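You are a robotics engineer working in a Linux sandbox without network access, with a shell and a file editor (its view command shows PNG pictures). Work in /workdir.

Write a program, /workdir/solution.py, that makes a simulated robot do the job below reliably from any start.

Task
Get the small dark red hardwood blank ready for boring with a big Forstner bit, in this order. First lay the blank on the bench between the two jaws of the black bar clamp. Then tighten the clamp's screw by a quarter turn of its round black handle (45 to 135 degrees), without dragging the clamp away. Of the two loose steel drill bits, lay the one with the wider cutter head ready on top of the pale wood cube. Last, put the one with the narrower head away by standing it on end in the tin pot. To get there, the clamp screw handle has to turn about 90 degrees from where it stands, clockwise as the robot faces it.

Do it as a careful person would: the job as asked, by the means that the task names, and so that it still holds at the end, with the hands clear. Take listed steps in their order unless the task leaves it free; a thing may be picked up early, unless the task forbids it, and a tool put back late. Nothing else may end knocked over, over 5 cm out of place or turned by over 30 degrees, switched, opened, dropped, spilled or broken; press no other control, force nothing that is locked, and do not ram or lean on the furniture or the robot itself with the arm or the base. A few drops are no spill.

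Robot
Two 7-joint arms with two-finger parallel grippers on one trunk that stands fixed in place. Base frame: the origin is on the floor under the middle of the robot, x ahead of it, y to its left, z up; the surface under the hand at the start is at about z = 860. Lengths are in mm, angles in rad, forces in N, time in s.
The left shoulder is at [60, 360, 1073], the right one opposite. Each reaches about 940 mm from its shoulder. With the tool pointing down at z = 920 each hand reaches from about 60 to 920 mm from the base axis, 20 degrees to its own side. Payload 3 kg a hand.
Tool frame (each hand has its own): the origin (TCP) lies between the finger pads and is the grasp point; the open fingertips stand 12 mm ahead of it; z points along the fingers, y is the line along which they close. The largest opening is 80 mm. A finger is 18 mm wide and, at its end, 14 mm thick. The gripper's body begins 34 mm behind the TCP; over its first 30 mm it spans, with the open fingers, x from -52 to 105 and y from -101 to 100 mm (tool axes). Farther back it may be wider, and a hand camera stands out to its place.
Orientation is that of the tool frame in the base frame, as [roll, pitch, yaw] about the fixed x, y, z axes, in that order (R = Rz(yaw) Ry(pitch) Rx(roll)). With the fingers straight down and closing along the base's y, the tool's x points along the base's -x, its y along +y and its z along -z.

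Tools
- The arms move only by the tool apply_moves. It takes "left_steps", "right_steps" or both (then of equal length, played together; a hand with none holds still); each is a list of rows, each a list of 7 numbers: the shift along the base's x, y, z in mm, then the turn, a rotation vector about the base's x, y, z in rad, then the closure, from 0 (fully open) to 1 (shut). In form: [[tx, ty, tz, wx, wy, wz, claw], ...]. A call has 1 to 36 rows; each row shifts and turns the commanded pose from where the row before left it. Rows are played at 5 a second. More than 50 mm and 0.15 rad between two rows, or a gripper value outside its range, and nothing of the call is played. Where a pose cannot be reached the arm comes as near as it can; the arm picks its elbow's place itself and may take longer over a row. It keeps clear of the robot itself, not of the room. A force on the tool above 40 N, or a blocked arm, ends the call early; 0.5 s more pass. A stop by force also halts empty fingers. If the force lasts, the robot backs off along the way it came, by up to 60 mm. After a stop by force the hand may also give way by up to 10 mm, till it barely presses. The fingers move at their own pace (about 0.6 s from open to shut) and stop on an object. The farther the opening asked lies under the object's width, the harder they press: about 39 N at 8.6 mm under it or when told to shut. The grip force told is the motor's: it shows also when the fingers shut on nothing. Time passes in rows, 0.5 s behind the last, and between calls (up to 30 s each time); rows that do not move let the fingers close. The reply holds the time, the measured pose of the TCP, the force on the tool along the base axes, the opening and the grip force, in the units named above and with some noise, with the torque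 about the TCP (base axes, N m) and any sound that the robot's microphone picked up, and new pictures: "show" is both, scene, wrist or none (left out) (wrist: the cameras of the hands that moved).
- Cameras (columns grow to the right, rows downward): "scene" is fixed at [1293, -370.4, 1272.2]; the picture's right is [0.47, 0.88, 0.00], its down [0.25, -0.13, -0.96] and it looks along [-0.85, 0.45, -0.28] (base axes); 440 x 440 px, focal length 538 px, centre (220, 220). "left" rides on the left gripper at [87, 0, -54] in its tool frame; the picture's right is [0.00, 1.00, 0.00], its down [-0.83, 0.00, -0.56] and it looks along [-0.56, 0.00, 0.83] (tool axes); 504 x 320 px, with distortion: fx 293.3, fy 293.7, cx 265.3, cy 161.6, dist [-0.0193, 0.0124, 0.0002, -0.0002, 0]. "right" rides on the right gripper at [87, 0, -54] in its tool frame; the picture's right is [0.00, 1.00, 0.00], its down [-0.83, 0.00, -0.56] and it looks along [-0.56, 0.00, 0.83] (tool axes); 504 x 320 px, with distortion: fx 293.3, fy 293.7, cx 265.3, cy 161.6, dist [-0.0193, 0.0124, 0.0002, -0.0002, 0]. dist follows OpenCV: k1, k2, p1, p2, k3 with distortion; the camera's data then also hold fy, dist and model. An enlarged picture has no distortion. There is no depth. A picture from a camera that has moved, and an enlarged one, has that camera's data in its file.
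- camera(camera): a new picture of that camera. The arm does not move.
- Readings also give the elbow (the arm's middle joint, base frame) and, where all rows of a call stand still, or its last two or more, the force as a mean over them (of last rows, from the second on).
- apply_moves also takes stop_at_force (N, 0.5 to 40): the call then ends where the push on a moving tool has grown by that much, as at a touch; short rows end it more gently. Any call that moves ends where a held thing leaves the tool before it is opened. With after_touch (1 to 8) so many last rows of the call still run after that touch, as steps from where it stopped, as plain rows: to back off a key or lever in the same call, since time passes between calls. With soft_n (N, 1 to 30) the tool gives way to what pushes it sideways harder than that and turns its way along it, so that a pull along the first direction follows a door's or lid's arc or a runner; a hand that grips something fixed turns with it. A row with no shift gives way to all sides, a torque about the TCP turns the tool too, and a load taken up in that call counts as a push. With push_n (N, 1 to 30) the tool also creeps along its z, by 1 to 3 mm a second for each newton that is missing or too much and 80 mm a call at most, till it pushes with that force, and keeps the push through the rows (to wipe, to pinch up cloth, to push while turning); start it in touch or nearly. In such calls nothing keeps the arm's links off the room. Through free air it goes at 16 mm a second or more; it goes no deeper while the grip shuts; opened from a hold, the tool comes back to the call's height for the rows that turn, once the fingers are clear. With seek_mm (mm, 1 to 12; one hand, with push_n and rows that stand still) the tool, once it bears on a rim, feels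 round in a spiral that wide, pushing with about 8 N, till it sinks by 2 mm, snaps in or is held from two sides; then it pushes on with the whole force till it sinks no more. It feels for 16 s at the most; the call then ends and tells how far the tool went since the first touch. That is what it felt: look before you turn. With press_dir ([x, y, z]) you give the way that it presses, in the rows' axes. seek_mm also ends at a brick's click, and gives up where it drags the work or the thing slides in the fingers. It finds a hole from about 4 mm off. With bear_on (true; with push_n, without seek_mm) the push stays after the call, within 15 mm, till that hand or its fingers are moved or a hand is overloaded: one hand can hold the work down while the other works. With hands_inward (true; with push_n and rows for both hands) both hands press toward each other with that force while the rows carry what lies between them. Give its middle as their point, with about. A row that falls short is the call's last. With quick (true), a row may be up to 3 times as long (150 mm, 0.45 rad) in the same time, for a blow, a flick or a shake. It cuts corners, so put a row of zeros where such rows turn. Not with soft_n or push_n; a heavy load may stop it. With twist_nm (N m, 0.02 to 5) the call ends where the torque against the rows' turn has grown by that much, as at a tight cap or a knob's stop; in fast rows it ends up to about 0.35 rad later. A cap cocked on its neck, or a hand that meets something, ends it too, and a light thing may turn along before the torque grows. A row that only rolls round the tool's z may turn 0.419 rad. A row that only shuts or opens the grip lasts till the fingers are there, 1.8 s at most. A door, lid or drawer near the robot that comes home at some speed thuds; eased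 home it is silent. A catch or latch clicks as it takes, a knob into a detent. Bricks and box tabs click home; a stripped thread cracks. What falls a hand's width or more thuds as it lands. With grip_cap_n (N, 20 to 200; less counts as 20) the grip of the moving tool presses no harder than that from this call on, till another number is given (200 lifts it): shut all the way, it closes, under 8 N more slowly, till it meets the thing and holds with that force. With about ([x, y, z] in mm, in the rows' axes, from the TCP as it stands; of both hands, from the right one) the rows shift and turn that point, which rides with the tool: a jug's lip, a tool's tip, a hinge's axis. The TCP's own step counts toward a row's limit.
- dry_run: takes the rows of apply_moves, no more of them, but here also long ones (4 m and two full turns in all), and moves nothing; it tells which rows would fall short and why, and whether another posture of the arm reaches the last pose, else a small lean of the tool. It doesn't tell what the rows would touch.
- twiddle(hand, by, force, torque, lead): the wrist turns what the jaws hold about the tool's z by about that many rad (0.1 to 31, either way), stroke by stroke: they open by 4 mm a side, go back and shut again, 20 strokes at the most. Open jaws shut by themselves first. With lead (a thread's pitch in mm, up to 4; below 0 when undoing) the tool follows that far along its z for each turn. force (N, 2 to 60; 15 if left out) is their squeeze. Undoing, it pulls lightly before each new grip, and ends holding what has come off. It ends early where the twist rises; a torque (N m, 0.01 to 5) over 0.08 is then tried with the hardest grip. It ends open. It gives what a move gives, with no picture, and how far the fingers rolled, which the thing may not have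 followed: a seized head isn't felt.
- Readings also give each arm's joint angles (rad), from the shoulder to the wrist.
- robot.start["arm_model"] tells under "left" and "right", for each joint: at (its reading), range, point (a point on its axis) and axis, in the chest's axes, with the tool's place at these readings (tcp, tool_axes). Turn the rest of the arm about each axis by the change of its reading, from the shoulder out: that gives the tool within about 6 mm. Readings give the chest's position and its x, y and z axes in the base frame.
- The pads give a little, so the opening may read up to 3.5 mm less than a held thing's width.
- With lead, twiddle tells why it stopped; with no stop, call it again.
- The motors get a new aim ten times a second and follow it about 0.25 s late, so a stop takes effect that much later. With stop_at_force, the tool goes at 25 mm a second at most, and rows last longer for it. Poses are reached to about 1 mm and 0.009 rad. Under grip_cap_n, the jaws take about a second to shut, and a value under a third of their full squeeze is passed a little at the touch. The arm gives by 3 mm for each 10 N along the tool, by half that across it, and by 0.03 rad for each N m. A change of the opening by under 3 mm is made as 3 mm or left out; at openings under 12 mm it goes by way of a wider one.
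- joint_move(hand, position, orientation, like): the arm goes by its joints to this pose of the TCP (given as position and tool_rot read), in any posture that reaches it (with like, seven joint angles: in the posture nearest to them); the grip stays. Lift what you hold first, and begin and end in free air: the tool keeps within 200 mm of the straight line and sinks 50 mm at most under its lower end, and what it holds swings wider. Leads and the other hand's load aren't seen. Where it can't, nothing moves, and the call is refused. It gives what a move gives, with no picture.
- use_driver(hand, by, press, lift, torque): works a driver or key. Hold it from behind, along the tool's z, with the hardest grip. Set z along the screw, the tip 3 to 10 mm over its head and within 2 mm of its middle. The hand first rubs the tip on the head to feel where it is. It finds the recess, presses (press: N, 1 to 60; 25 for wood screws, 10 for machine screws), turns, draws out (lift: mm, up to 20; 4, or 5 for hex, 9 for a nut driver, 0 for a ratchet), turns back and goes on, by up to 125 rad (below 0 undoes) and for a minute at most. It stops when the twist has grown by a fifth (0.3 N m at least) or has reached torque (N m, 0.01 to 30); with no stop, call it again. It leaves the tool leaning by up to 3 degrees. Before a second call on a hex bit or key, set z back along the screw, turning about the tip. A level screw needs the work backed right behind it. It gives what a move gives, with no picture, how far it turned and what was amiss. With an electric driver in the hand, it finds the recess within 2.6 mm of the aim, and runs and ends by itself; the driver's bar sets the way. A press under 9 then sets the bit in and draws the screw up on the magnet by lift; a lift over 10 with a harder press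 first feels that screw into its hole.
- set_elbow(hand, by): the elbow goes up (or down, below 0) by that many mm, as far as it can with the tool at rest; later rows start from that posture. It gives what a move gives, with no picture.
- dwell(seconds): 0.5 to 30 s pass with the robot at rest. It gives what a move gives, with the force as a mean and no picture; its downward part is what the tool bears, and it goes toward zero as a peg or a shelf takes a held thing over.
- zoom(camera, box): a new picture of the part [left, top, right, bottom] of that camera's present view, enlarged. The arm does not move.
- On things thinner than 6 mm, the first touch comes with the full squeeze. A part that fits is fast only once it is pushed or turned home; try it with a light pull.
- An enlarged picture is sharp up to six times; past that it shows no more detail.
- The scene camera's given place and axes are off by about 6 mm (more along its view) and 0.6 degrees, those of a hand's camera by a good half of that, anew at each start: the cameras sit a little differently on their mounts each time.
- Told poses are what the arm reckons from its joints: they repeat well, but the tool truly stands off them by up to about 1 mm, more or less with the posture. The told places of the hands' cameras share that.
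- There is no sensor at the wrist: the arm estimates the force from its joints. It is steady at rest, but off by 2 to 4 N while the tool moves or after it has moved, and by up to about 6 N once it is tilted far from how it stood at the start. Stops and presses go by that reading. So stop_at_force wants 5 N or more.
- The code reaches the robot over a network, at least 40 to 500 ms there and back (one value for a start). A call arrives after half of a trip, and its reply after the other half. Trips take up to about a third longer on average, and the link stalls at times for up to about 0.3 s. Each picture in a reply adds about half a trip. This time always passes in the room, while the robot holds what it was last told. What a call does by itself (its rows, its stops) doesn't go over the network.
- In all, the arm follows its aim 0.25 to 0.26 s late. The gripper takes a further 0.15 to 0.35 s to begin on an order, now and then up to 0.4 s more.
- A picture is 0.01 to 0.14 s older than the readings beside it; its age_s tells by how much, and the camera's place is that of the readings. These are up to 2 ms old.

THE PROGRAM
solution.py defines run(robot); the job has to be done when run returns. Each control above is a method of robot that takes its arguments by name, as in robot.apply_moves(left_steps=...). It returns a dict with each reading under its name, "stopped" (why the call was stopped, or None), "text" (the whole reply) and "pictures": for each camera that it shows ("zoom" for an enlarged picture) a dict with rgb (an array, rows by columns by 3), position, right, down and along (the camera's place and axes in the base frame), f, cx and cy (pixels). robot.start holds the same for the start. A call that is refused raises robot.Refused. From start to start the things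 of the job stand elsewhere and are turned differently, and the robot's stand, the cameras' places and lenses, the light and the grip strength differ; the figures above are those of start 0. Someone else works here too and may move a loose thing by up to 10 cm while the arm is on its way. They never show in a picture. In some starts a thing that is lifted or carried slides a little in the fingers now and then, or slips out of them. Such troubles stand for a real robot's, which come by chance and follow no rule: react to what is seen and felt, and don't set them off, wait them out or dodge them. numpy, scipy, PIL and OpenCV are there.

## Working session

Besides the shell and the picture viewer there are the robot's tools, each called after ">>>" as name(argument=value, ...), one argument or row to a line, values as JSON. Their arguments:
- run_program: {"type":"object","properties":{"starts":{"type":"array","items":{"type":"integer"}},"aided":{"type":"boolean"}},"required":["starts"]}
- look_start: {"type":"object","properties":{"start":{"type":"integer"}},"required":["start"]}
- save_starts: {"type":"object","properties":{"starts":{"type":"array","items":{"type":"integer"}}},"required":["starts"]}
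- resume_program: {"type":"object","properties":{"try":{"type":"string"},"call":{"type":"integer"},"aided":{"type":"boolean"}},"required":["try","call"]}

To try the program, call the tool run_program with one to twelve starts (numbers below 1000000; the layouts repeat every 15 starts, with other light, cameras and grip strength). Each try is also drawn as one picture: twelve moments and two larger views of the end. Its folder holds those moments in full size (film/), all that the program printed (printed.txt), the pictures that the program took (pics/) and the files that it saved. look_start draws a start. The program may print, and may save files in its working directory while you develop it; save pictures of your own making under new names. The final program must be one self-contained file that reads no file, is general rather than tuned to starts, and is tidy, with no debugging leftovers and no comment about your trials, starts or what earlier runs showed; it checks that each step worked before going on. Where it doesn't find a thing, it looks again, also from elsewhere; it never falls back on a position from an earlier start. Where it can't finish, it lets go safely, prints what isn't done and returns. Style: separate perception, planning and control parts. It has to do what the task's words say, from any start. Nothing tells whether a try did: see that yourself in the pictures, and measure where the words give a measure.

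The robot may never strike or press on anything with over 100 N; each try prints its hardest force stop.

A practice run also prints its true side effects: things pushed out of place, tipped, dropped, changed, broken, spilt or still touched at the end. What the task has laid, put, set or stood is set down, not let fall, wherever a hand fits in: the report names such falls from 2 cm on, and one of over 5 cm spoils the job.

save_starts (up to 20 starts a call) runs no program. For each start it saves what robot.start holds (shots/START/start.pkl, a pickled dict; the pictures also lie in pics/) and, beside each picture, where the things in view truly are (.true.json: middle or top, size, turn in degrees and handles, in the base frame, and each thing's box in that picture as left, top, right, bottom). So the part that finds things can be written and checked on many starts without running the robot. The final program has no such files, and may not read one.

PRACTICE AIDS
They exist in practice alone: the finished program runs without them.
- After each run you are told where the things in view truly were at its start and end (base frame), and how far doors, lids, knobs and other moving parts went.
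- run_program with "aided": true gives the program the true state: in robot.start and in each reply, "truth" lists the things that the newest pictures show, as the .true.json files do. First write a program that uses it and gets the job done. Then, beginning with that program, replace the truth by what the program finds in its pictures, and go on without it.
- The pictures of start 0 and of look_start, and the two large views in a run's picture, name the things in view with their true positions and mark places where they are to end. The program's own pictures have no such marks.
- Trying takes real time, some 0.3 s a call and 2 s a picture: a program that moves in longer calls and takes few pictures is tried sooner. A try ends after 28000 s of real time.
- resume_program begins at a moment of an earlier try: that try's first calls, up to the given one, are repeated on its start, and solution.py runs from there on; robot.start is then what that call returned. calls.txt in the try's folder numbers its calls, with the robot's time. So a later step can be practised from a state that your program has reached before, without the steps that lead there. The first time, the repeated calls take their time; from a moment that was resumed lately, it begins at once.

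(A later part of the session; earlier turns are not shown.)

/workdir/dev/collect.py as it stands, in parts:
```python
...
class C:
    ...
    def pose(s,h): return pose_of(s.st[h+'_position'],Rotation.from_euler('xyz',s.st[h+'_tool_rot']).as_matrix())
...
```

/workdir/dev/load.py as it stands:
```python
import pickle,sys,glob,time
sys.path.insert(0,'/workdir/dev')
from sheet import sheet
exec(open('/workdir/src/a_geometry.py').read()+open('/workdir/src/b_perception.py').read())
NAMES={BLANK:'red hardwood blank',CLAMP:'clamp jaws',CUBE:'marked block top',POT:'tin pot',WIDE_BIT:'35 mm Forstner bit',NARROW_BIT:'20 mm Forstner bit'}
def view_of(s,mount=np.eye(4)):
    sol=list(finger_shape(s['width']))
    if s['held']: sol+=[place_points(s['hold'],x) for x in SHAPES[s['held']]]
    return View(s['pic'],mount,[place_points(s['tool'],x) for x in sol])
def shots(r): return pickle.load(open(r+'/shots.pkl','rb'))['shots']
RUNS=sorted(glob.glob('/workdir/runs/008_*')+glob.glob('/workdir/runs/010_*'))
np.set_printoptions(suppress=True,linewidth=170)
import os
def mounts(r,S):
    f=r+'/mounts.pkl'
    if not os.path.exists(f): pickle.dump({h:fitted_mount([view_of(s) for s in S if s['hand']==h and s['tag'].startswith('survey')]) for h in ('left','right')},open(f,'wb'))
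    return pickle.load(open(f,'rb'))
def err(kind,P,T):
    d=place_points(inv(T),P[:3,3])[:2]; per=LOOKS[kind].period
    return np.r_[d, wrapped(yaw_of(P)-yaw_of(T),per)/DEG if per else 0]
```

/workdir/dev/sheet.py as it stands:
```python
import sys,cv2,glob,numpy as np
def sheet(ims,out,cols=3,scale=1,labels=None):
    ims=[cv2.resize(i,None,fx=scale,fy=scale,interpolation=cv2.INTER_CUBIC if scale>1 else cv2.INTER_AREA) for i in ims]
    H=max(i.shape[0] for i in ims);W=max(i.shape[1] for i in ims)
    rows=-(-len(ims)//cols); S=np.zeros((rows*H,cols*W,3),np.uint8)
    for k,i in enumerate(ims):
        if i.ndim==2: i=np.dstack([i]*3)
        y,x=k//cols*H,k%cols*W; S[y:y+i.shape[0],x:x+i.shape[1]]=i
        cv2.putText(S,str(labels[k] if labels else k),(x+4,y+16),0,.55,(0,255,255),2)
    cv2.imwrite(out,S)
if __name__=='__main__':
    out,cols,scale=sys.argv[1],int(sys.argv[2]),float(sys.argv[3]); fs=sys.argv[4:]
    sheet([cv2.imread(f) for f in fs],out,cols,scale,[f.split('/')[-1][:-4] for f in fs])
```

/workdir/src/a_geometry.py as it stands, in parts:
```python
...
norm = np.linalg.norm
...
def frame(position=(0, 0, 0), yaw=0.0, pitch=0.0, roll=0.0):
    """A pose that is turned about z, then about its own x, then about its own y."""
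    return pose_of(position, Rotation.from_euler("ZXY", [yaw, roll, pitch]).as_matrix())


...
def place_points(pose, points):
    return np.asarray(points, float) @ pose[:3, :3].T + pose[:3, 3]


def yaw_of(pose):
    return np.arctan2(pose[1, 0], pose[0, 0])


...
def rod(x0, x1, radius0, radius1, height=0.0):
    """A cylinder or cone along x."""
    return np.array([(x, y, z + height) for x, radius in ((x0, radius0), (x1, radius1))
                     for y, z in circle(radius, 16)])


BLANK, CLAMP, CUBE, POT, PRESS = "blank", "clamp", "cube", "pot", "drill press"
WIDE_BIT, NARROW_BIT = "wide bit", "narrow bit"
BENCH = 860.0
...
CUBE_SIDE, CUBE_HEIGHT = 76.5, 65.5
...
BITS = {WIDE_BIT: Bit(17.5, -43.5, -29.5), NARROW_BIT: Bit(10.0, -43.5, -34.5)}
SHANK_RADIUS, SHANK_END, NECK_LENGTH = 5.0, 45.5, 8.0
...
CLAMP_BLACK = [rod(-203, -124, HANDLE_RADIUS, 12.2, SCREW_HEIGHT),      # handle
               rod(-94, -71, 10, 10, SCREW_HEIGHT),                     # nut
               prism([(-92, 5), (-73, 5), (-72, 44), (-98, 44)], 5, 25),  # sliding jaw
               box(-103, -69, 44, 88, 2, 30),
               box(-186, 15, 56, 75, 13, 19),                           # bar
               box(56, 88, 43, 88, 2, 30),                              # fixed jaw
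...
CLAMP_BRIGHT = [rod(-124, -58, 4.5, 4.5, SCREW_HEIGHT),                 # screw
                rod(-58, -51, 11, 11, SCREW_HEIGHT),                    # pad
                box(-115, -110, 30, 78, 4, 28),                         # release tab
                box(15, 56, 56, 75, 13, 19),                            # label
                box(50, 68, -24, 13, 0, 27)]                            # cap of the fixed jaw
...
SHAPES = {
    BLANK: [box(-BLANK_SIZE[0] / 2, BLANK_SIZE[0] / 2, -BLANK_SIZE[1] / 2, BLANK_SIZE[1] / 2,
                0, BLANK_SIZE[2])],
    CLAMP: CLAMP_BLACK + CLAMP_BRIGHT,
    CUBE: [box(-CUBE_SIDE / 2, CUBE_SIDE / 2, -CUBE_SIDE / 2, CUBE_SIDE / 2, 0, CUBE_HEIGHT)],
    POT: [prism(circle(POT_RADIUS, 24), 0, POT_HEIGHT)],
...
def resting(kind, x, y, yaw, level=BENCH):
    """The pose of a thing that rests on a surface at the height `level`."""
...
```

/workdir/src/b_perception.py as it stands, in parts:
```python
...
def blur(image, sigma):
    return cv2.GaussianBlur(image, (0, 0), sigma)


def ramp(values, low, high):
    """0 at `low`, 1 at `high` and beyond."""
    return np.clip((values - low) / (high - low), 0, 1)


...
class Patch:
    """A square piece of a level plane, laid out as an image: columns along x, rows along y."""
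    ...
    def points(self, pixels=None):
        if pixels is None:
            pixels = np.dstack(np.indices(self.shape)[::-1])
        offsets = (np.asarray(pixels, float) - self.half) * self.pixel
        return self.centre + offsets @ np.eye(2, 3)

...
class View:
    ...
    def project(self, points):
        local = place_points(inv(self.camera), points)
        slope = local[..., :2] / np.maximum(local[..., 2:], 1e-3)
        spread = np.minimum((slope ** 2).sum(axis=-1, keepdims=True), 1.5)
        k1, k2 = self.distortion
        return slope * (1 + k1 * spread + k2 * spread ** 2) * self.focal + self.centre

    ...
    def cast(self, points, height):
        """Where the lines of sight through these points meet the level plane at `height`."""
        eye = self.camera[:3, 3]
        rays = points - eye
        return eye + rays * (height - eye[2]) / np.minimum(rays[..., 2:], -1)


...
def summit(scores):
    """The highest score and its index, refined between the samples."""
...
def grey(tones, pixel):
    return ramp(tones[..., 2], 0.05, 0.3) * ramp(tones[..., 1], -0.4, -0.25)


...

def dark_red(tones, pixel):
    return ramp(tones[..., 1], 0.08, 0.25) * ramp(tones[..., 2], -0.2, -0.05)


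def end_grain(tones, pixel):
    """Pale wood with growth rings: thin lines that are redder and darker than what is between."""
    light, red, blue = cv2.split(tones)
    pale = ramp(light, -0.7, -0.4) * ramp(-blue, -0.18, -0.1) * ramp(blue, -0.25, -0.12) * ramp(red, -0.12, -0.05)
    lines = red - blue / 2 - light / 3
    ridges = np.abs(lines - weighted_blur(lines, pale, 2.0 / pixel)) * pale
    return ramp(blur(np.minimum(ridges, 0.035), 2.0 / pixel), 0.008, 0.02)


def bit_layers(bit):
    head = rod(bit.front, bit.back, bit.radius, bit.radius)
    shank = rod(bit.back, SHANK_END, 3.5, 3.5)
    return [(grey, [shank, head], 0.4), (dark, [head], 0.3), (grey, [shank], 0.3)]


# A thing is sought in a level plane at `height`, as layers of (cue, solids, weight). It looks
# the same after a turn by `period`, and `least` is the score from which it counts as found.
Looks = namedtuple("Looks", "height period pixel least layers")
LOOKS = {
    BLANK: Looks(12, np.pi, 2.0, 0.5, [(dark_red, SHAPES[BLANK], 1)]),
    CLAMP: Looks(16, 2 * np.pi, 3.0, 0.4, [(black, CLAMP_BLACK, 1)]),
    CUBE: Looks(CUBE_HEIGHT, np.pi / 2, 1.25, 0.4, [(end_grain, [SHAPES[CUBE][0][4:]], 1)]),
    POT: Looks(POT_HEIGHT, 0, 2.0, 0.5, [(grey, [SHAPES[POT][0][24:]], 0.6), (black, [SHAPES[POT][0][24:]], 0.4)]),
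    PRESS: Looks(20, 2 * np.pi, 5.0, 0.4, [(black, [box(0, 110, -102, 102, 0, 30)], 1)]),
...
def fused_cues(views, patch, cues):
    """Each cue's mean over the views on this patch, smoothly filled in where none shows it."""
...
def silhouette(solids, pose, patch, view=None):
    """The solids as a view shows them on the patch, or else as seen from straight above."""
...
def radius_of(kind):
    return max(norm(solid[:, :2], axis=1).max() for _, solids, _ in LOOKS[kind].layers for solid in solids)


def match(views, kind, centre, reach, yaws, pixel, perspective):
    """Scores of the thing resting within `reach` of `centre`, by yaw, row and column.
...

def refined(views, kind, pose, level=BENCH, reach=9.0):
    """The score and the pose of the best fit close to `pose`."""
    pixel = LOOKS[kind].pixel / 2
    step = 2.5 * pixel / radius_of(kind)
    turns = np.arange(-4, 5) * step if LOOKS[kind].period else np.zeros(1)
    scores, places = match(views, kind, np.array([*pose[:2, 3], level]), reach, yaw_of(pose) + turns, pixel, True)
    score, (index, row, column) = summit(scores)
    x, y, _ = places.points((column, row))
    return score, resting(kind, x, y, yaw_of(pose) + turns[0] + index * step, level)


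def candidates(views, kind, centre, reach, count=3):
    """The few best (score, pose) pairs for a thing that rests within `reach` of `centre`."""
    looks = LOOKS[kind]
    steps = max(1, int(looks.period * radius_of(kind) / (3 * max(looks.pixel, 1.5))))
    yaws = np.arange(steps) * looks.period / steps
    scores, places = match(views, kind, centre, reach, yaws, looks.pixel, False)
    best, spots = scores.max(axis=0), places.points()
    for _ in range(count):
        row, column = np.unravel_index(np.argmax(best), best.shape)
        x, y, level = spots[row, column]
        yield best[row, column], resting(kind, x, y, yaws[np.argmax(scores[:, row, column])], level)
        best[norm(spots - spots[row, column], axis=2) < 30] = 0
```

```bash
cd /workdir; cat >> src/b_perception.py <<'E'


def likeness(views, kind, pose, level=BENCH):
    """How well the cues agree with the thing at this pose, and the share of it that is in view."""
    looks = LOOKS[kind]
    patch = Patch((*pose[:2, 3], level + looks.height), radius_of(kind) + 25, looks.pixel / 2)
    maps, seen = fused_cues(views, patch, {cue for cue, _, _ in looks.layers})
    agreement, share = 0.0, 1.0
    for cue, solids, weight in looks.layers:
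        shape = blur(np.mean([silhouette(solids, pose, patch, view) for view in views], axis=0), 1 / patch.pixel)
        share = min(share, (shape * seen).sum() / (shape.sum() + 1e-6))
        near = (cv2.distanceTransform(np.uint8(shape < 0.5), cv2.DIST_L2, 3) * patch.pixel < 10) & (seen > 0)
        if near.sum() > 20:
            (expected, shared), (_, observed) = np.cov(shape[near], maps[cue][near])
            agreement += weight * shared / np.sqrt(expected * max(observed, 0.15 * expected) + 1e-9)
    return agreement, share
E
cat > dev/t2.py <<'E'
exec(open('dev/load.py').read())
kinds=[k for k in NAMES if any(k.startswith(a) for a in sys.argv[1:])] if sys.argv[1:] else list(NAMES)
rows={}
for r in RUNS:
    S=shots(r); M=mounts(r,S)
    for i,s in enumerate(S):
        tag=s['tag']
        if 'z ' in tag or tag in('studs','half pot'): continue
        v=None
        for k in kinds:
            if s['held']==k: continue
            if not (tag.endswith(k) or tag.startswith('survey') or (k,tag) in ((CLAMP,'handle'),(CLAMP,'check blank'),(CUBE,'check wide bit'),(POT,'check narrow bit'))): continue
            if (k,tag)==(NARROW_BIT,'check narrow bit'): continue
            v=v or view_of(s,M[s['hand']]); T=s['things'][k]; lev=BENCH+CUBE_HEIGHT*(T[2,3]>920)
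            if likeness([v],k,T,lev)[1]<.5: continue
            f,Q=refined([v],k,T@frame((2,-2,0),.02),lev); l,sh=likeness([v],k,Q,lev)
            rows.setdefault((k,'survey' if tag.startswith('survey') else tag),[]).append((*err(k,Q,T),f,l,sh,int(r.split('start')[1]),i))
for (k,tag),R in sorted(rows.items()):
    R=np.array(R); w=R[np.argmin(R[:,4])]
    print(k.ljust(10),tag.ljust(16),len(R),'mean',R[:,:3].mean(0).round(1),'sd',R[:,:3].std(0).round(1),'max',np.abs(R[:,:3]).max(0).round(1),'like',np.percentile(R[:,4],[0,10,50]).round(2),'share %.2f'%R[:,5].min(),'worst',w[6:].astype(int))
E
python3 dev/t2.py
```

```text
blank      check blank      8 mean [1.  0.1 0.5] sd [0.6 0.6 0.6] max [2.3 1.3 1.4] like [0.46 0.49 0.74] share 1.00 worst [11  9]
blank      pick blank       8 mean [-0.2 -0.1  0.5] sd [0.7 0.8 0.2] max [1.9 1.6 0.7] like [0.73 0.78 0.97] share 1.00 worst [4 6]
blank      survey           40 mean [-0.3  0.  -0.1] sd [1.2 0.8 1.2] max [3.  1.8 3.3] like [0.48 0.64 0.94] share 0.79 worst [16  0]
clamp      check blank      8 mean [-1.9 -1.2 -0.1] sd [1.5 1.2 0.5] max [5.4 3.3 1. ] like [0.46 0.46 0.72] share 0.73 worst [21  9]
clamp      handle           8 mean [ 0.4 -3.6 -1.1] sd [0.7 0.5 0.1] max [1.6 4.5 1.3] like [0.62 0.64 0.69] share 0.58 worst [19 11]
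clamp      place clamp      2 mean [-1.6 -2.8  0.2] sd [1.9 0.6 0.9] max [3.4 3.3 1.1] like [0.59 0.61 0.7 ] share 0.51 worst [21  8]
clamp      survey           28 mean [-0.7 -0.5  0. ] sd [1.5 1.5 0.8] max [4.6 3.4 3.2] like [0.73 0.76 0.81] share 0.50 worst [11  1]
cube       check wide bit   8 mean [ 2.3 -0.5  0.6] sd [2.6 3.  0.9] max [6.  6.7 2.4] like [0.32 0.41 0.62] share 1.00 worst [23 21]
cube       place cube       6 mean [ 1.2 -0.2 -0.4] sd [2.7 1.7 1.3] max [6.8 3.  2.2] like [0.83 0.84 0.87] share 0.51 worst [23 19]
cube       survey           21 mean [-0.9  0.2 -0.3] sd [2.8 2.9 1.6] max [6.7 6.5 4.2] like [0.36 0.63 0.75] share 0.67 worst [23  3]
narrow bit pick narrow bit  8 mean [-0.9  0.9 -1.2] sd [0.5 0.8 0.2] max [1.5 1.9 1.5] like [0.78 0.79 0.82] share 1.00 worst [ 4 23]
narrow bit survey           47 mean [-1.4  0.4 -1. ] sd [1.  0.8 0.7] max [3.6 2.  3.4] like [0.71 0.75 0.8 ] share 0.66 worst [4 0]
pot        check narrow bit 8 mean [-0.  -0.1  0. ] sd [0.8 1.  0. ] max [1.3 1.9 0. ] like [0.77 0.77 0.79] share 1.00 worst [23 28]
pot        place pot        8 mean [-0.7 -0.1  0. ] sd [0.8 1.3 0. ] max [2.  2.2 0. ] like [0.6  0.63 0.81] share 1.00 worst [ 4 25]
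pot        survey           12 mean [ 0.2 -0.1  0. ] sd [0.6 1.1 0. ] max [1.2 2.3 0. ] like [0.77 0.8  0.84] share 0.67 worst [23  5]
wide bit   check wide bit   8 mean [-1.1 -0.2 -0.9] sd [1.1 0.6 0.4] max [2.7 1.5 1.7] like [0.55 0.56 0.58] share 1.00 worst [19 21]
wide bit   pick wide bit    8 mean [-1.   0.  -0.9] sd [1.1 0.6 0.6] max [2.3 1.5 1.6] like [0.61 0.65 0.71] share 1.00 worst [23 17]
wide bit   survey           30 mean [-1.   0.  -0.3] sd [0.9 0.9 0.7] max [3.2 2.3 1.8] like [0.63 0.67 0.71] share 0.53 worst [19  4]
```

```bash
cd /workdir; cat > dev/cue.py <<'E'
exec(open('dev/load.py').read())
ims=[];lab=[]
for a in sys.argv[1:]:
    k,n,i=a.split(':'); k=[x for x in LOOKS if x.startswith(k)][0]; r=[x for x in RUNS if x.endswith('start'+n)][-1]
    S=shots(r); s=S[int(i)]; v=view_of(s,mounts(r,S)[s['hand']]); T=s['things'][k]; lev=BENCH+CUBE_HEIGHT*(T[2,3]>920); L=LOOKS[k]
    R=radius_of(k)+22; p=Patch((*T[:2,3],lev+L.height),R,R/160)
    f,Q=refined([v],k,T,lev)
    px=v.project(p.points()).astype(np.float32); im=cv2.remap(s['pic']['rgb'][:,:,::-1],px,None,cv2.INTER_LINEAR)
    for P,c in ((T,(0,255,0)),(Q,(255,0,255))):
        m=np.max([silhouette(l[1],P,p,v) for l in L.layers],0)
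        cv2.drawContours(im,cv2.findContours(np.uint8(m>.5),cv2.RETR_LIST,cv2.CHAIN_APPROX_NONE)[0],-1,c,1)
    cues=list(dict.fromkeys(l[0] for l in L.layers)); maps,seen=fused_cues([v],p,cues)
    e=np.dstack([maps[cues[j%len(cues)]] for j in (0,1,0)])
    ims+=[im,np.uint8(255*np.clip(e,0,1))]; lab+=[a,'%.2f'%likeness([v],k,Q,lev)[0]]
sheet(ims,'dev/s.png',6,1,lab)
E
python3 dev/cue.py bl:11:9 bl:16:0 bl:4:6 cl:21:9 cl:19:11 cl:11:8 cu:23:21 cu:23:19 cu:23:3 cu:4:19 cu:7:0 cu:4:0 p:4:25 w:19:21 w:23:17 n:4:23 n:17:23 w:11:17
```

```text
(no output)
```

View /workdir/dev/s.png

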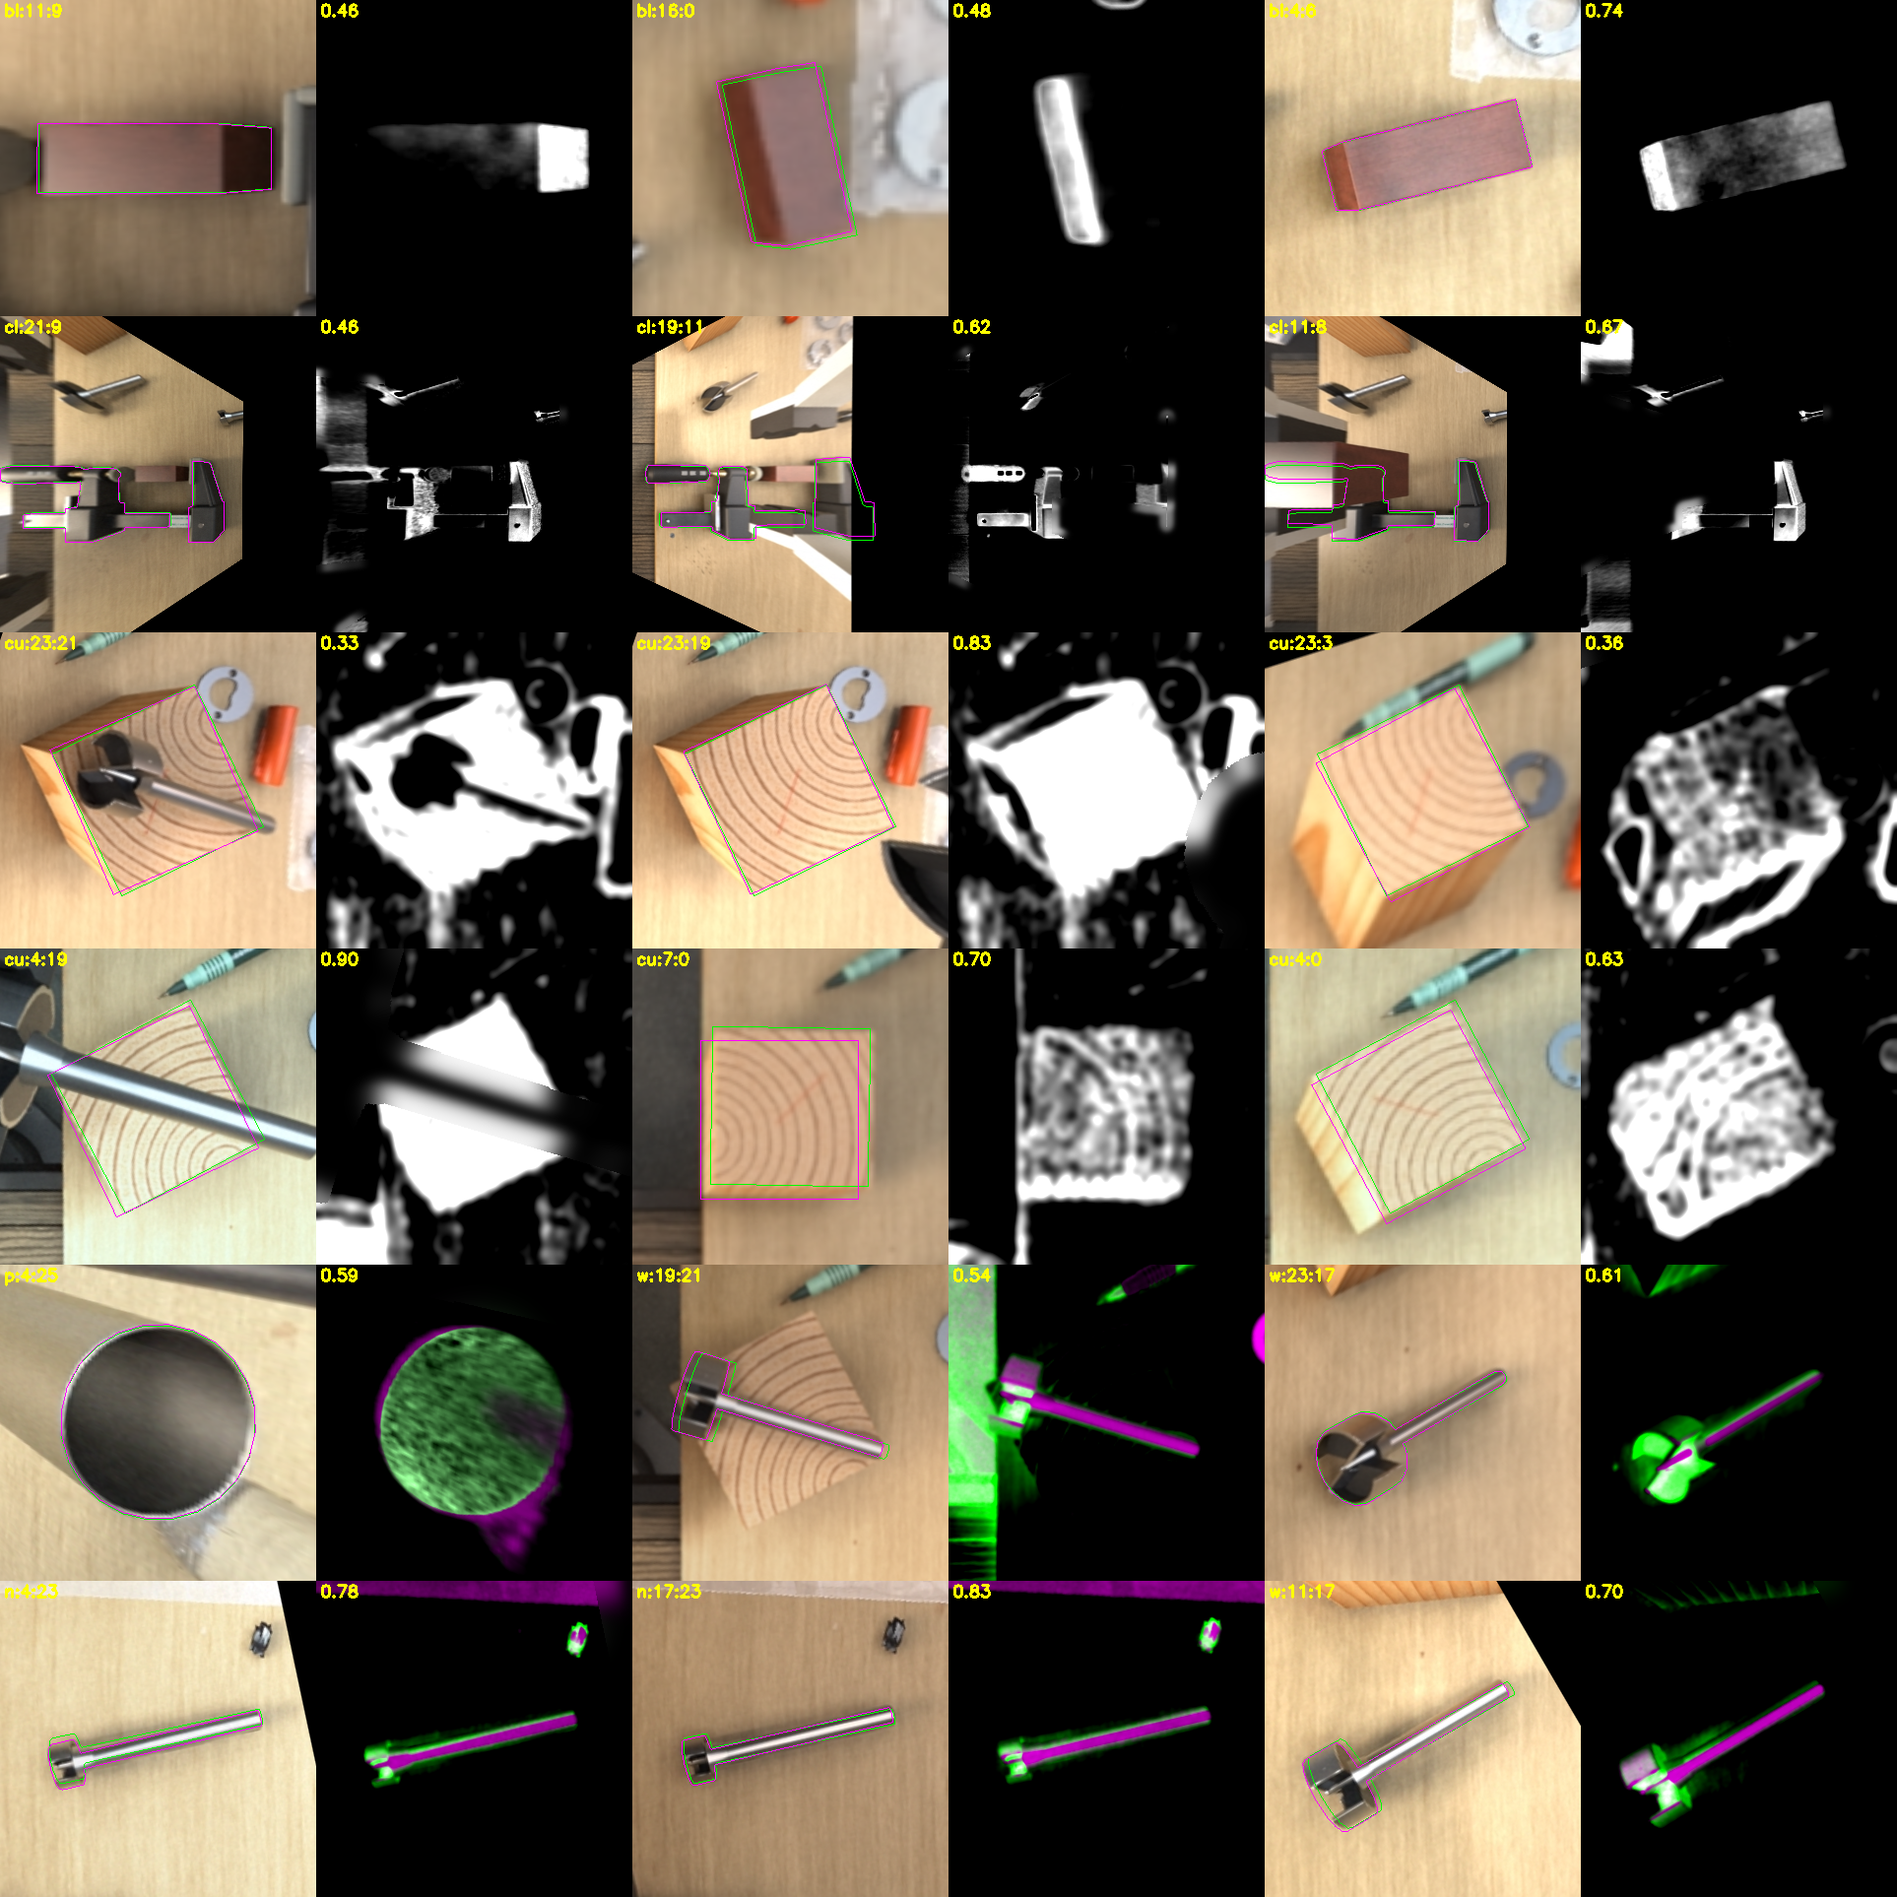

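```bash
cd /workdir; python3 - <<'E'
s=open('src/b_perception.py').read()
a=s.index('def dark_red'); b=s.index('def bit_layers')
s=s[:a]+'''def dark_red(tones, pixel):
    """Red rather than orange, even where gloss washes it out toward grey."""
    return ramp(tones[..., 1] + tones[..., 2] / 2, 0.06, 0.18) * ramp(tones[..., 2], -0.2, -0.05)


def end_grain(tones, pixel):
    """Pale wood with growth rings: thin lines that are redder and darker than what is between."""
    light, red, blue = cv2.split(tones)
    pale = ramp(light, -0.6, -0.35) * ramp(-blue, -0.15, -0.08) * ramp(blue, -0.3, -0.15)
    size = 2 * round(2.5 / pixel) + 1
    lines = cv2.morphologyEx(blur(red - blue / 2 - light / 4, 0.6 / pixel), cv2.MORPH_TOPHAT,
                             cv2.getStructuringElement(cv2.MORPH_ELLIPSE, (size, size)))
    return ramp(blur(np.minimum(lines, 0.06) * pale, 2.5 / pixel), 0.007, 0.016)


def pine(tones, pixel):
    """End grain, or the orange of the faces along the grain."""
    orange = ramp(tones[..., 1] - tones[..., 2], 0.12, 0.3) * ramp(-tones[..., 2], 0.03, 0.12)
    return np.maximum(end_grain(tones, pixel), orange)


'''+s[b:]
s=s.replace("[(black, CLAMP_BLACK, 1)]","[(black, CLAMP_BLACK, 0.4), (grey, CLAMP_BLACK + CLAMP_BRIGHT[2:], 0.6)]")
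s=s.replace("[(end_grain, [SHAPES[CUBE][0][4:]], 1)]","[(end_grain, [SHAPES[CUBE][0][4:]], 0.5), (pine, SHAPES[CUBE], 0.5)]")
open('src/b_perception.py','w').write(s)
E
python3 dev/t2.py bl cl cu; python3 dev/cue.py bl:11:9 bl:16:0 bl:4:6 cl:21:9 cl:19:11 cl:11:8 cu:23:21 cu:23:19 cu:23:3 cu:4:19 cu:7:0 cu:4:0
```

```text
blank      check blank      8 mean [ 0.8 -0.   0.3] sd [0.8 0.7 0.5] max [2.  1.6 1.1] like [0.93 0.94 0.98] share 1.00 worst [11  9]
blank      pick blank       8 mean [-0.1 -0.   0.5] sd [0.7 0.8 0.2] max [1.6 1.6 0.8] like [0.97 0.97 0.98] share 1.00 worst [16  6]
blank      survey           40 mean [-0.3  0.  -0. ] sd [1.3 0.9 0.6] max [3.2 1.8 2. ] like [0.96 0.97 0.98] share 0.80 worst [4 1]
clamp      check blank      8 mean [-1.6 -1.  -0. ] sd [1.7 1.3 0.6] max [5.6 3.3 1. ] like [0.62 0.64 0.71] share 0.73 worst [21  9]
clamp      handle           8 mean [-0.  -3.6 -1.1] sd [1.2 0.5 0.1] max [1.9 4.5 1.3] like [0.62 0.63 0.68] share 0.58 worst [19 11]
clamp      place clamp      2 mean [-2.3 -2.  -0.2] sd [2.  1.4 0.4] max [4.3 3.4 0.6] like [0.69 0.7  0.74] share 0.50 worst [21  8]
clamp      survey           28 mean [-1.  -0.5 -0. ] sd [1.2 1.4 0.7] max [3.6 2.6 3.1] like [0.74 0.77 0.8 ] share 0.50 worst [11  1]
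cube       check wide bit   8 mean [ 1.5 -0.2 -0.2] sd [2.  1.8 0.6] max [5.  4.5 0.9] like [0.55 0.56 0.64] share 1.00 worst [23 21]
cube       place cube       6 mean [ 1.   0.7 -1.3] sd [1.6 1.1 0.9] max [3.6 2.2 2.5] like [0.87 0.87 0.89] share 0.51 worst [21 19]
cube       survey           21 mean [-0.3 -0.7 -0.5] sd [2.3 2.4 2.2] max [6.  6.5 5.5] like [0.51 0.67 0.8 ] share 0.65 worst [23  3]
```

View /workdir/dev/s.png

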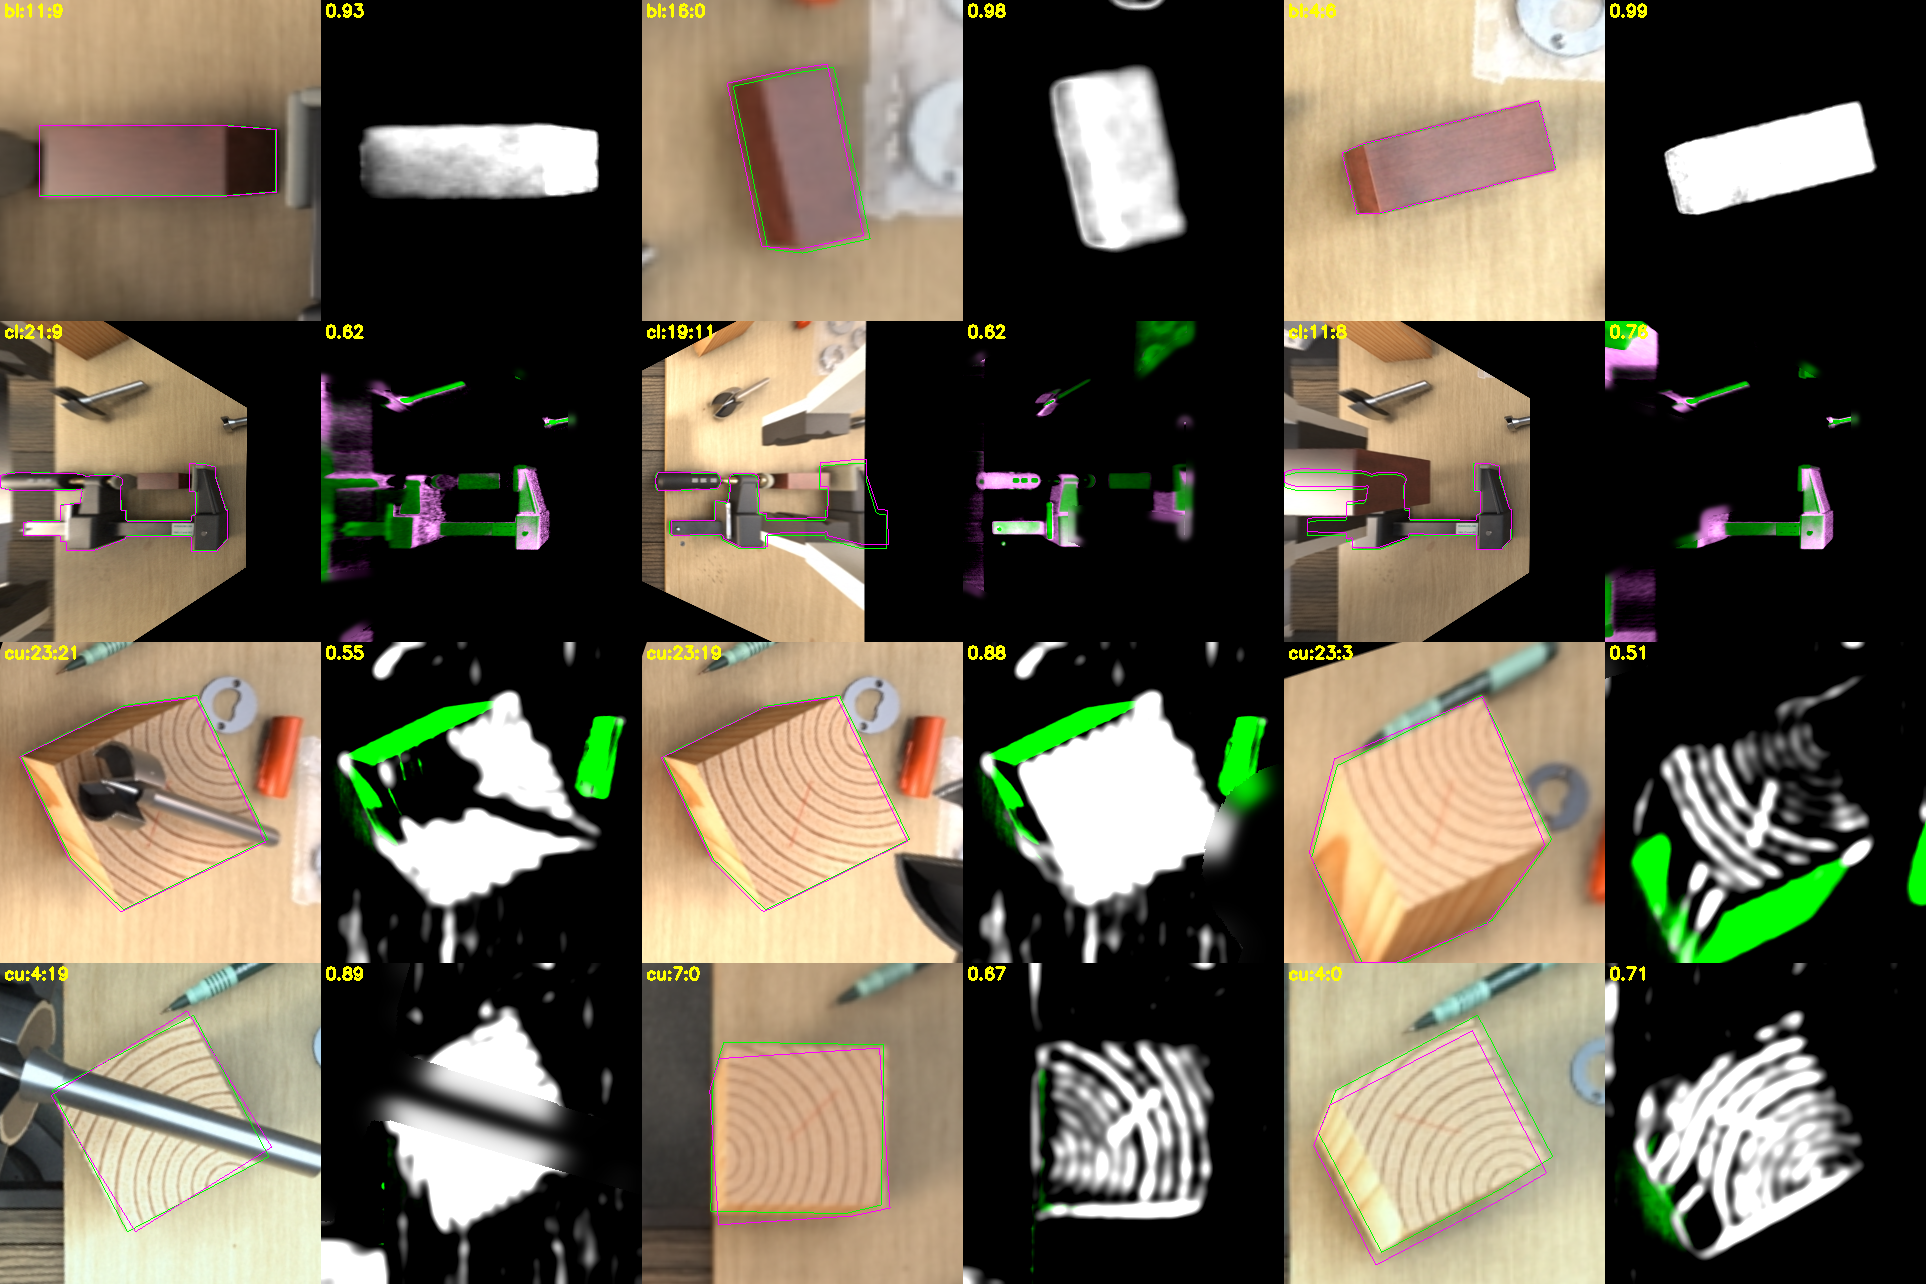

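```bash
cd /workdir; python3 - <<'E'
s=open('src/b_perception.py').read()
a=s.index('    size = 2 * round(2.5 / pixel) + 1'); b=s.index('def pine')
s=s[:a]+'''    lines = cv2.morphologyEx(blur(red - blue / 2 - light / 4, 0.6 / pixel), cv2.MORPH_TOPHAT, disc(2.5 / pixel))
    lines = blur(np.minimum(lines, 0.06) * pale, 1.5 / pixel)
    return ramp(cv2.morphologyEx(lines, cv2.MORPH_CLOSE, disc(5 / pixel)), 0.011, 0.024)


'''+s[b:]
s=s.replace('''def ramp(values''','''def disc(radius):
    return cv2.getStructuringElement(cv2.MORPH_ELLIPSE, (2 * round(radius) + 1,) * 2)


def ramp(values''')
open('src/b_perception.py','w').write(s)
E
python3 dev/t2.py cu
cat > dev/t3.py <<'E'
exec(open('dev/load.py').read())
cv2.setNumThreads(1)
kinds=[k for k in NAMES if any(k.startswith(a) for a in sys.argv[1:])]
for k in kinds:
    F=[];Tr=[];miss=[]
    for r in RUNS:
        S=shots(r); M=mounts(r,S); n=int(r.split('start')[1])
        for i,s in enumerate(S):
            if 'z ' in s['tag'] or s['tag'] in('studs','half pot') or (i+n)%2: continue
            v=view_of(s,M[s['hand']]); T=s['things'][k]
            c=v.cast(place_points(v.camera,(0,0,100)),BENCH); reach=min(330,(v.camera[2,3]-BENCH)*.9)
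            vis=s['held']!=k and T[2,3]<900 and np.abs(T[:2,3]-c[:2]).max()<reach and likeness([v],k,T)[1]>.6; hit=False
            for sc,P in candidates([v],k,c,reach,4):
                if sc<.1: continue
                f,Q=refined([v],k,P); l,sh=likeness([v],k,Q); e=err(k,Q,T)
                if sh<.5: continue
                if norm(e[:2])<10 and abs(e[2])<10: Tr.append(l); hit=True
                else:
                    near=min(s['things'],key=lambda o:norm(s['things'][o][:2,3]-Q[:2,3])); d=norm(s['things'][near][:2,3]-Q[:2,3])
                    F.append((round(l,2),round(sh,1),n,i,*Q[:2,3].round().astype(int).tolist(),near if d<45 else ''))
            if vis and not hit: miss.append((n,i))
    print(k,'true',np.percentile(Tr,[0,5,50]).round(2),len(Tr),'miss',miss); 
    F=[tuple(float(x) if isinstance(x,np.floating) else x for x in f) for f in sorted(F,reverse=True)]
    print('   false on things',[f for f in F if f[-1]][:5]); print('   false elsewhere',[f for f in F if not f[-1]][:7],flush=True)
E
(python3 dev/t3.py bl cl cu p > dev/t3a.txt 2>&1 &) ; (python3 dev/t3.py w n > dev/t3b.txt 2>&1 &)
```

```text
cube       check wide bit   8 mean [ 1.2 -0.4  0.1] sd [1.3 0.9 0.6] max [3.3 1.9 1.4] like [0.55 0.59 0.74] share 1.00 worst [23 21]
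cube       place cube       6 mean [ 0.8  0.1 -0.8] sd [1.3 0.7 0.5] max [2.8 1.  1.7] like [0.88 0.89 0.92] share 0.51 worst [23 19]
cube       survey           21 mean [-0.2 -1.  -0.5] sd [1.6 2.  1.7] max [3.6 4.3 5.5] like [0.56 0.76 0.85] share 0.63 worst [23  3]
```

```bash
sleep 240; cd /workdir; cat dev/t3a.txt dev/t3b.txt
```

```text
blank true [0.81 0.82 0.97] 43 miss [(7, 21)]
   false on things [(0.81, 1.0, 11, 11, 600, 83, 'blank'), (0.79, 1.0, 19, 11, 649, 84, 'blank'), (0.76, 1.0, 23, 11, 651, 148, 'clamp'), (0.74, 1.0, 17, 9, 624, 183, 'blank'), (0.73, 1.0, 19, 9, 625, 84, 'clamp')]
   false elsewhere [(0.44, 1.0, 4, 0, 644, -169, ''), (0.43, 1.0, 19, 5, 663, -166, ''), (0.42, 1.0, 4, 2, 661, -169, ''), (0.41, 1.0, 19, 3, 648, -168, ''), (0.4, 1.0, 16, 0, 646, -125, ''), (0.4, 1.0, 7, 1, 655, -123, ''), (0.4, 0.6000000238418579, 17, 5, 652, -73, '')]
wide bit true [0.46 0.55 0.68] 35 miss [(19, 9)]
   false on things [(0.68, 1.0, 23, 5, 763, -9, 'narrow bit'), (0.66, 1.0, 7, 5, 757, 41, 'narrow bit'), (0.65, 0.699999988079071, 11, 5, 709, -8, 'narrow bit'), (0.63, 1.0, 19, 5, 757, -8, 'narrow bit'), (0.63, 1.0, 11, 1, 713, -12, 'narrow bit')]
   false elsewhere [(0.53, 0.699999988079071, 21, 25, 655, 199, ''), (0.53, 0.6000000238418579, 23, 1, 610, 218, ''), (0.53, 0.5, 21, 25, 656, 226, ''), (0.49, 1.0, 7, 21, 464, -53, ''), (0.48, 1.0, 16, 6, 609, -17, ''), (0.48, 1.0, 11, 25, 1037, 19, ''), (0.47, 1.0, 16, 4, 468, 125, '')]
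```

```bash
sleep 100; cd /workdir; tail -n +4 dev/t3a.txt; tail -n +4 dev/t3b.txt; pkill -f t3.py; python3 - <<'E'
s=open('src/b_perception.py').read()
a=s.index('def bit_layers'); b=s.index('# A thing is sought')
s=s[:a]+'''def steel(tones, pixel):
    """Polished steel is grey where it mirrors the room and dark where it mirrors the bench."""
    return np.maximum(grey(tones, pixel), ramp(-tones[..., 0], 0.25, 0.75))


def bit_layers(bit):
    head = rod(bit.front, bit.back, bit.radius, bit.radius)
    return [(steel, [head], 0.5), (grey, [rod(bit.front + 6, SHANK_END, 3.5, 3.5)], 0.5)]


'''+s[b:]
s=s.replace('''    agreement, share = 0.0, 1.0''','''    agreement, share = 1.0, 1.0''')
s=s.replace('''        if near.sum() > 20:
            (expected, shared), (_, observed) = np.cov(shape[near], maps[cue][near])
            agreement += weight * shared / np.sqrt(expected * max(observed, 0.15 * expected) + 1e-9)
''','''        if near.sum() < 20:
            return 0.0, 0.0
        (expected, shared), (_, observed) = np.cov(shape[near], maps[cue][near])
        agreement *= (max(shared, 0) / np.sqrt(expected * max(observed, 0.15 * expected) + 1e-9)) ** weight
''')
a=s.index('def refined'); b=s.index('def candidates')
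s=s[:a]+'''def refined(views, kind, pose, level=BENCH):
    """The pose that fits the views best in the neighbourhood of `pose`."""
    pixel, reach = LOOKS[kind].pixel / 2, 10.0
    step = 2.5 * pixel / radius_of(kind)
    turns = np.arange(-3, 4) * step if LOOKS[kind].period else np.zeros(1)
    for _ in range(3):
        centre = np.array([*pose[:2, 3], level])
        scores, places = match(views, kind, centre, reach, yaw_of(pose) + turns, pixel, True)
        index, row, column = summit(scores)[1]
        spot, change = places.points((column, row)), turns[0] + index * step
        pose = resting(kind, *spot[:2], yaw_of(pose) + change, level)
        if norm(spot - centre) < reach / 2 and abs(change) < 2 * step:
            break
    return pose


'''+s[b:]
open('src/b_perception.py','w').write(s)
for f in ('t1','t2','t3','cue'):
    t=open(f'dev/{f}.py').read().replace('f,Q=refined(','f,Q=0,refined('); open(f'dev/{f}.py','w').write(t)
E
cat > dev/t4.py <<'E'
exec(open('dev/load.py').read())
rows={}
for r in RUNS:
    S=shots(r); M=mounts(r,S)
    for i,s in enumerate(S):
        tag=s['tag']
        if 'z ' in tag or tag in('studs','half pot','check narrow bit'): continue
        v=view_of(s,M[s['hand']])
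        for k,o in ((WIDE_BIT,NARROW_BIT),(NARROW_BIT,WIDE_BIT)):
            T=s['things'][k]; lev=BENCH+CUBE_HEIGHT*(T[2,3]>920)
            if s['held']==k or likeness([v],k,T,lev)[1]<.7: continue
            Q=refined([v],k,T@frame((2,-2,0),.02),lev); Q2=refined([v],o,Q,lev)
            a,b=likeness([v],k,Q,lev)[0],likeness([v],o,Q2,lev)[0]
            rows.setdefault((k,'survey' if tag.startswith('survey') else tag if tag.endswith(k) else 'other'),[]).append((*err(k,Q,T),a,a-b,int(r.split('start')[1]),i))
for (k,tag),R in sorted(rows.items()):
    R=np.array(R)
    print(k.ljust(10),tag.ljust(16),len(R),'mean',R[:,:3].mean(0).round(1),'max',np.abs(R[:,:3]).max(0).round(1),'like',np.percentile(R[:,3],[0,10,50]).round(2),R[np.argmin(R[:,3]),5:].astype(int),'lead',np.percentile(R[:,4],[0,10,50]).round(2),R[np.argmin(R[:,4]),5:].astype(int))
E
python3 dev/t4.py
```

```text
narrow bit other            11 mean [-3.8  0.8 -1.5] max [7.8 3.  3.5] like [0.65 0.74 0.78] [23 21] lead [0.1  0.23 0.25] [23 21]
narrow bit pick narrow bit  8 mean [-0.4  0.9 -1.3] max [1.  1.8 1.6] like [0.76 0.76 0.77] [19 23] lead [0.17 0.17 0.19] [19 23]
narrow bit survey           46 mean [-1.   0.4 -0.9] max [3.3 1.8 3.1] like [0.68 0.75 0.81] [7 1] lead [0.09 0.14 0.19] [11  4]
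wide bit   check wide bit   8 mean [-1.1 -0.1 -1.1] max [2.3 1.3 2.1] like [0.46 0.48 0.56] [19 21] lead [-0.09 -0.07 -0.01] [19 21]
wide bit   other            19 mean [-1.5 -1.1 -0.8] max [7.2 3.9 3.3] like [0.53 0.59 0.66] [21 11] lead [-0.01  0.01  0.12] [7 8]
wide bit   pick wide bit    8 mean [-0.8  0.3 -1.3] max [2.  1.7 1.9] like [0.66 0.66 0.71] [ 4 17] lead [0.04 0.04 0.05] [21 17]
wide bit   survey           29 mean [-0.8  0.  -0.3] max [2.5 2.3 3.7] like [0.56 0.72 0.77] [19  4] lead [-0.15  0.04  0.11] [19  4]
```

```bash
cd /workdir; cat >> src/b_perception.py <<'E'


def head_breadth(views, kind, pose, level=BENCH):
    """How much steel there is beside a bit's head, in the part that only the wide head fills."""
    patch = Patch((*pose[:2, 3], level + LOOKS[kind].height), 80, 0.75)
    maps, seen = fused_cues(views, patch, [steel])
    wide = BITS[WIDE_BIT]
    outer, inner = (np.mean([silhouette([solid], pose, patch, view) for view in views], axis=0) for solid in
                    (rod(wide.front + 2, wide.back - 2, 16.5, 16.5), rod(wide.front - 9, wide.back + 9, 12, 12)))
    wings = np.maximum(outer - inner, 0) * seen
    return (wings * maps[steel]).sum() / (wings.sum() + 1e-6)
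E
python3 - <<'E'
s=open('dev/t4.py').read()
s=s.replace("a,a-b,","a,head_breadth([v],k,Q,lev),head_breadth([v],o,Q2,lev),").replace("R[np.argmin(R[:,3]),5:]","R[np.argmin(R[:,3]),6:]")
s=s[:s.index("'lead'")]+"'wings own',np.percentile(R[:,4],[0,50,100]).round(2),'as other',np.percentile(R[:,5],[0,50,100]).round(2),R[np.argmin(R[:,4]*(1 if k==WIDE_BIT else -1)),6:].astype(int))\n"
open('dev/t4.py','w').write(s)
E
python3 dev/t4.py
```

```text
narrow bit other            11 mean [-3.8  0.8 -1.5] max [7.8 3.  3.5] like [0.65 0.74 0.78] [23 21] wings own [0.   0.   0.01] as other [0.   0.   0.14] [23 21]
narrow bit pick narrow bit  8 mean [-0.4  0.9 -1.3] max [1.  1.8 1.6] like [0.76 0.76 0.77] [19 23] wings own [0. 0. 0.] as other [0. 0. 0.] [11 23]
narrow bit survey           46 mean [-1.   0.4 -0.9] max [3.3 1.8 3.1] like [0.68 0.75 0.81] [7 1] wings own [0.   0.   0.05] as other [0.   0.   0.09] [21  1]
wide bit   check wide bit   8 mean [-1.1 -0.1 -1.1] max [2.3 1.3 2.1] like [0.46 0.48 0.56] [19 21] wings own [0.62 0.68 0.85] as other [0.43 0.55 0.7 ] [11 21]
wide bit   other            19 mean [-1.5 -1.1 -0.8] max [7.2 3.9 3.3] like [0.53 0.59 0.66] [21 11] wings own [0.44 0.52 0.84] as other [0.26 0.47 0.65] [16  6]
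wide bit   pick wide bit    8 mean [-0.8  0.3 -1.3] max [2.  1.7 1.9] like [0.66 0.66 0.71] [ 4 17] wings own [0.26 0.43 0.5 ] as other [0.12 0.43 0.5 ] [ 7 17]
wide bit   survey           29 mean [-0.8  0.  -0.3] max [2.5 2.3 3.7] like [0.56 0.72 0.77] [19  4] wings own [0.2  0.47 0.67] as other [0.15 0.29 0.52] [19  4]
```

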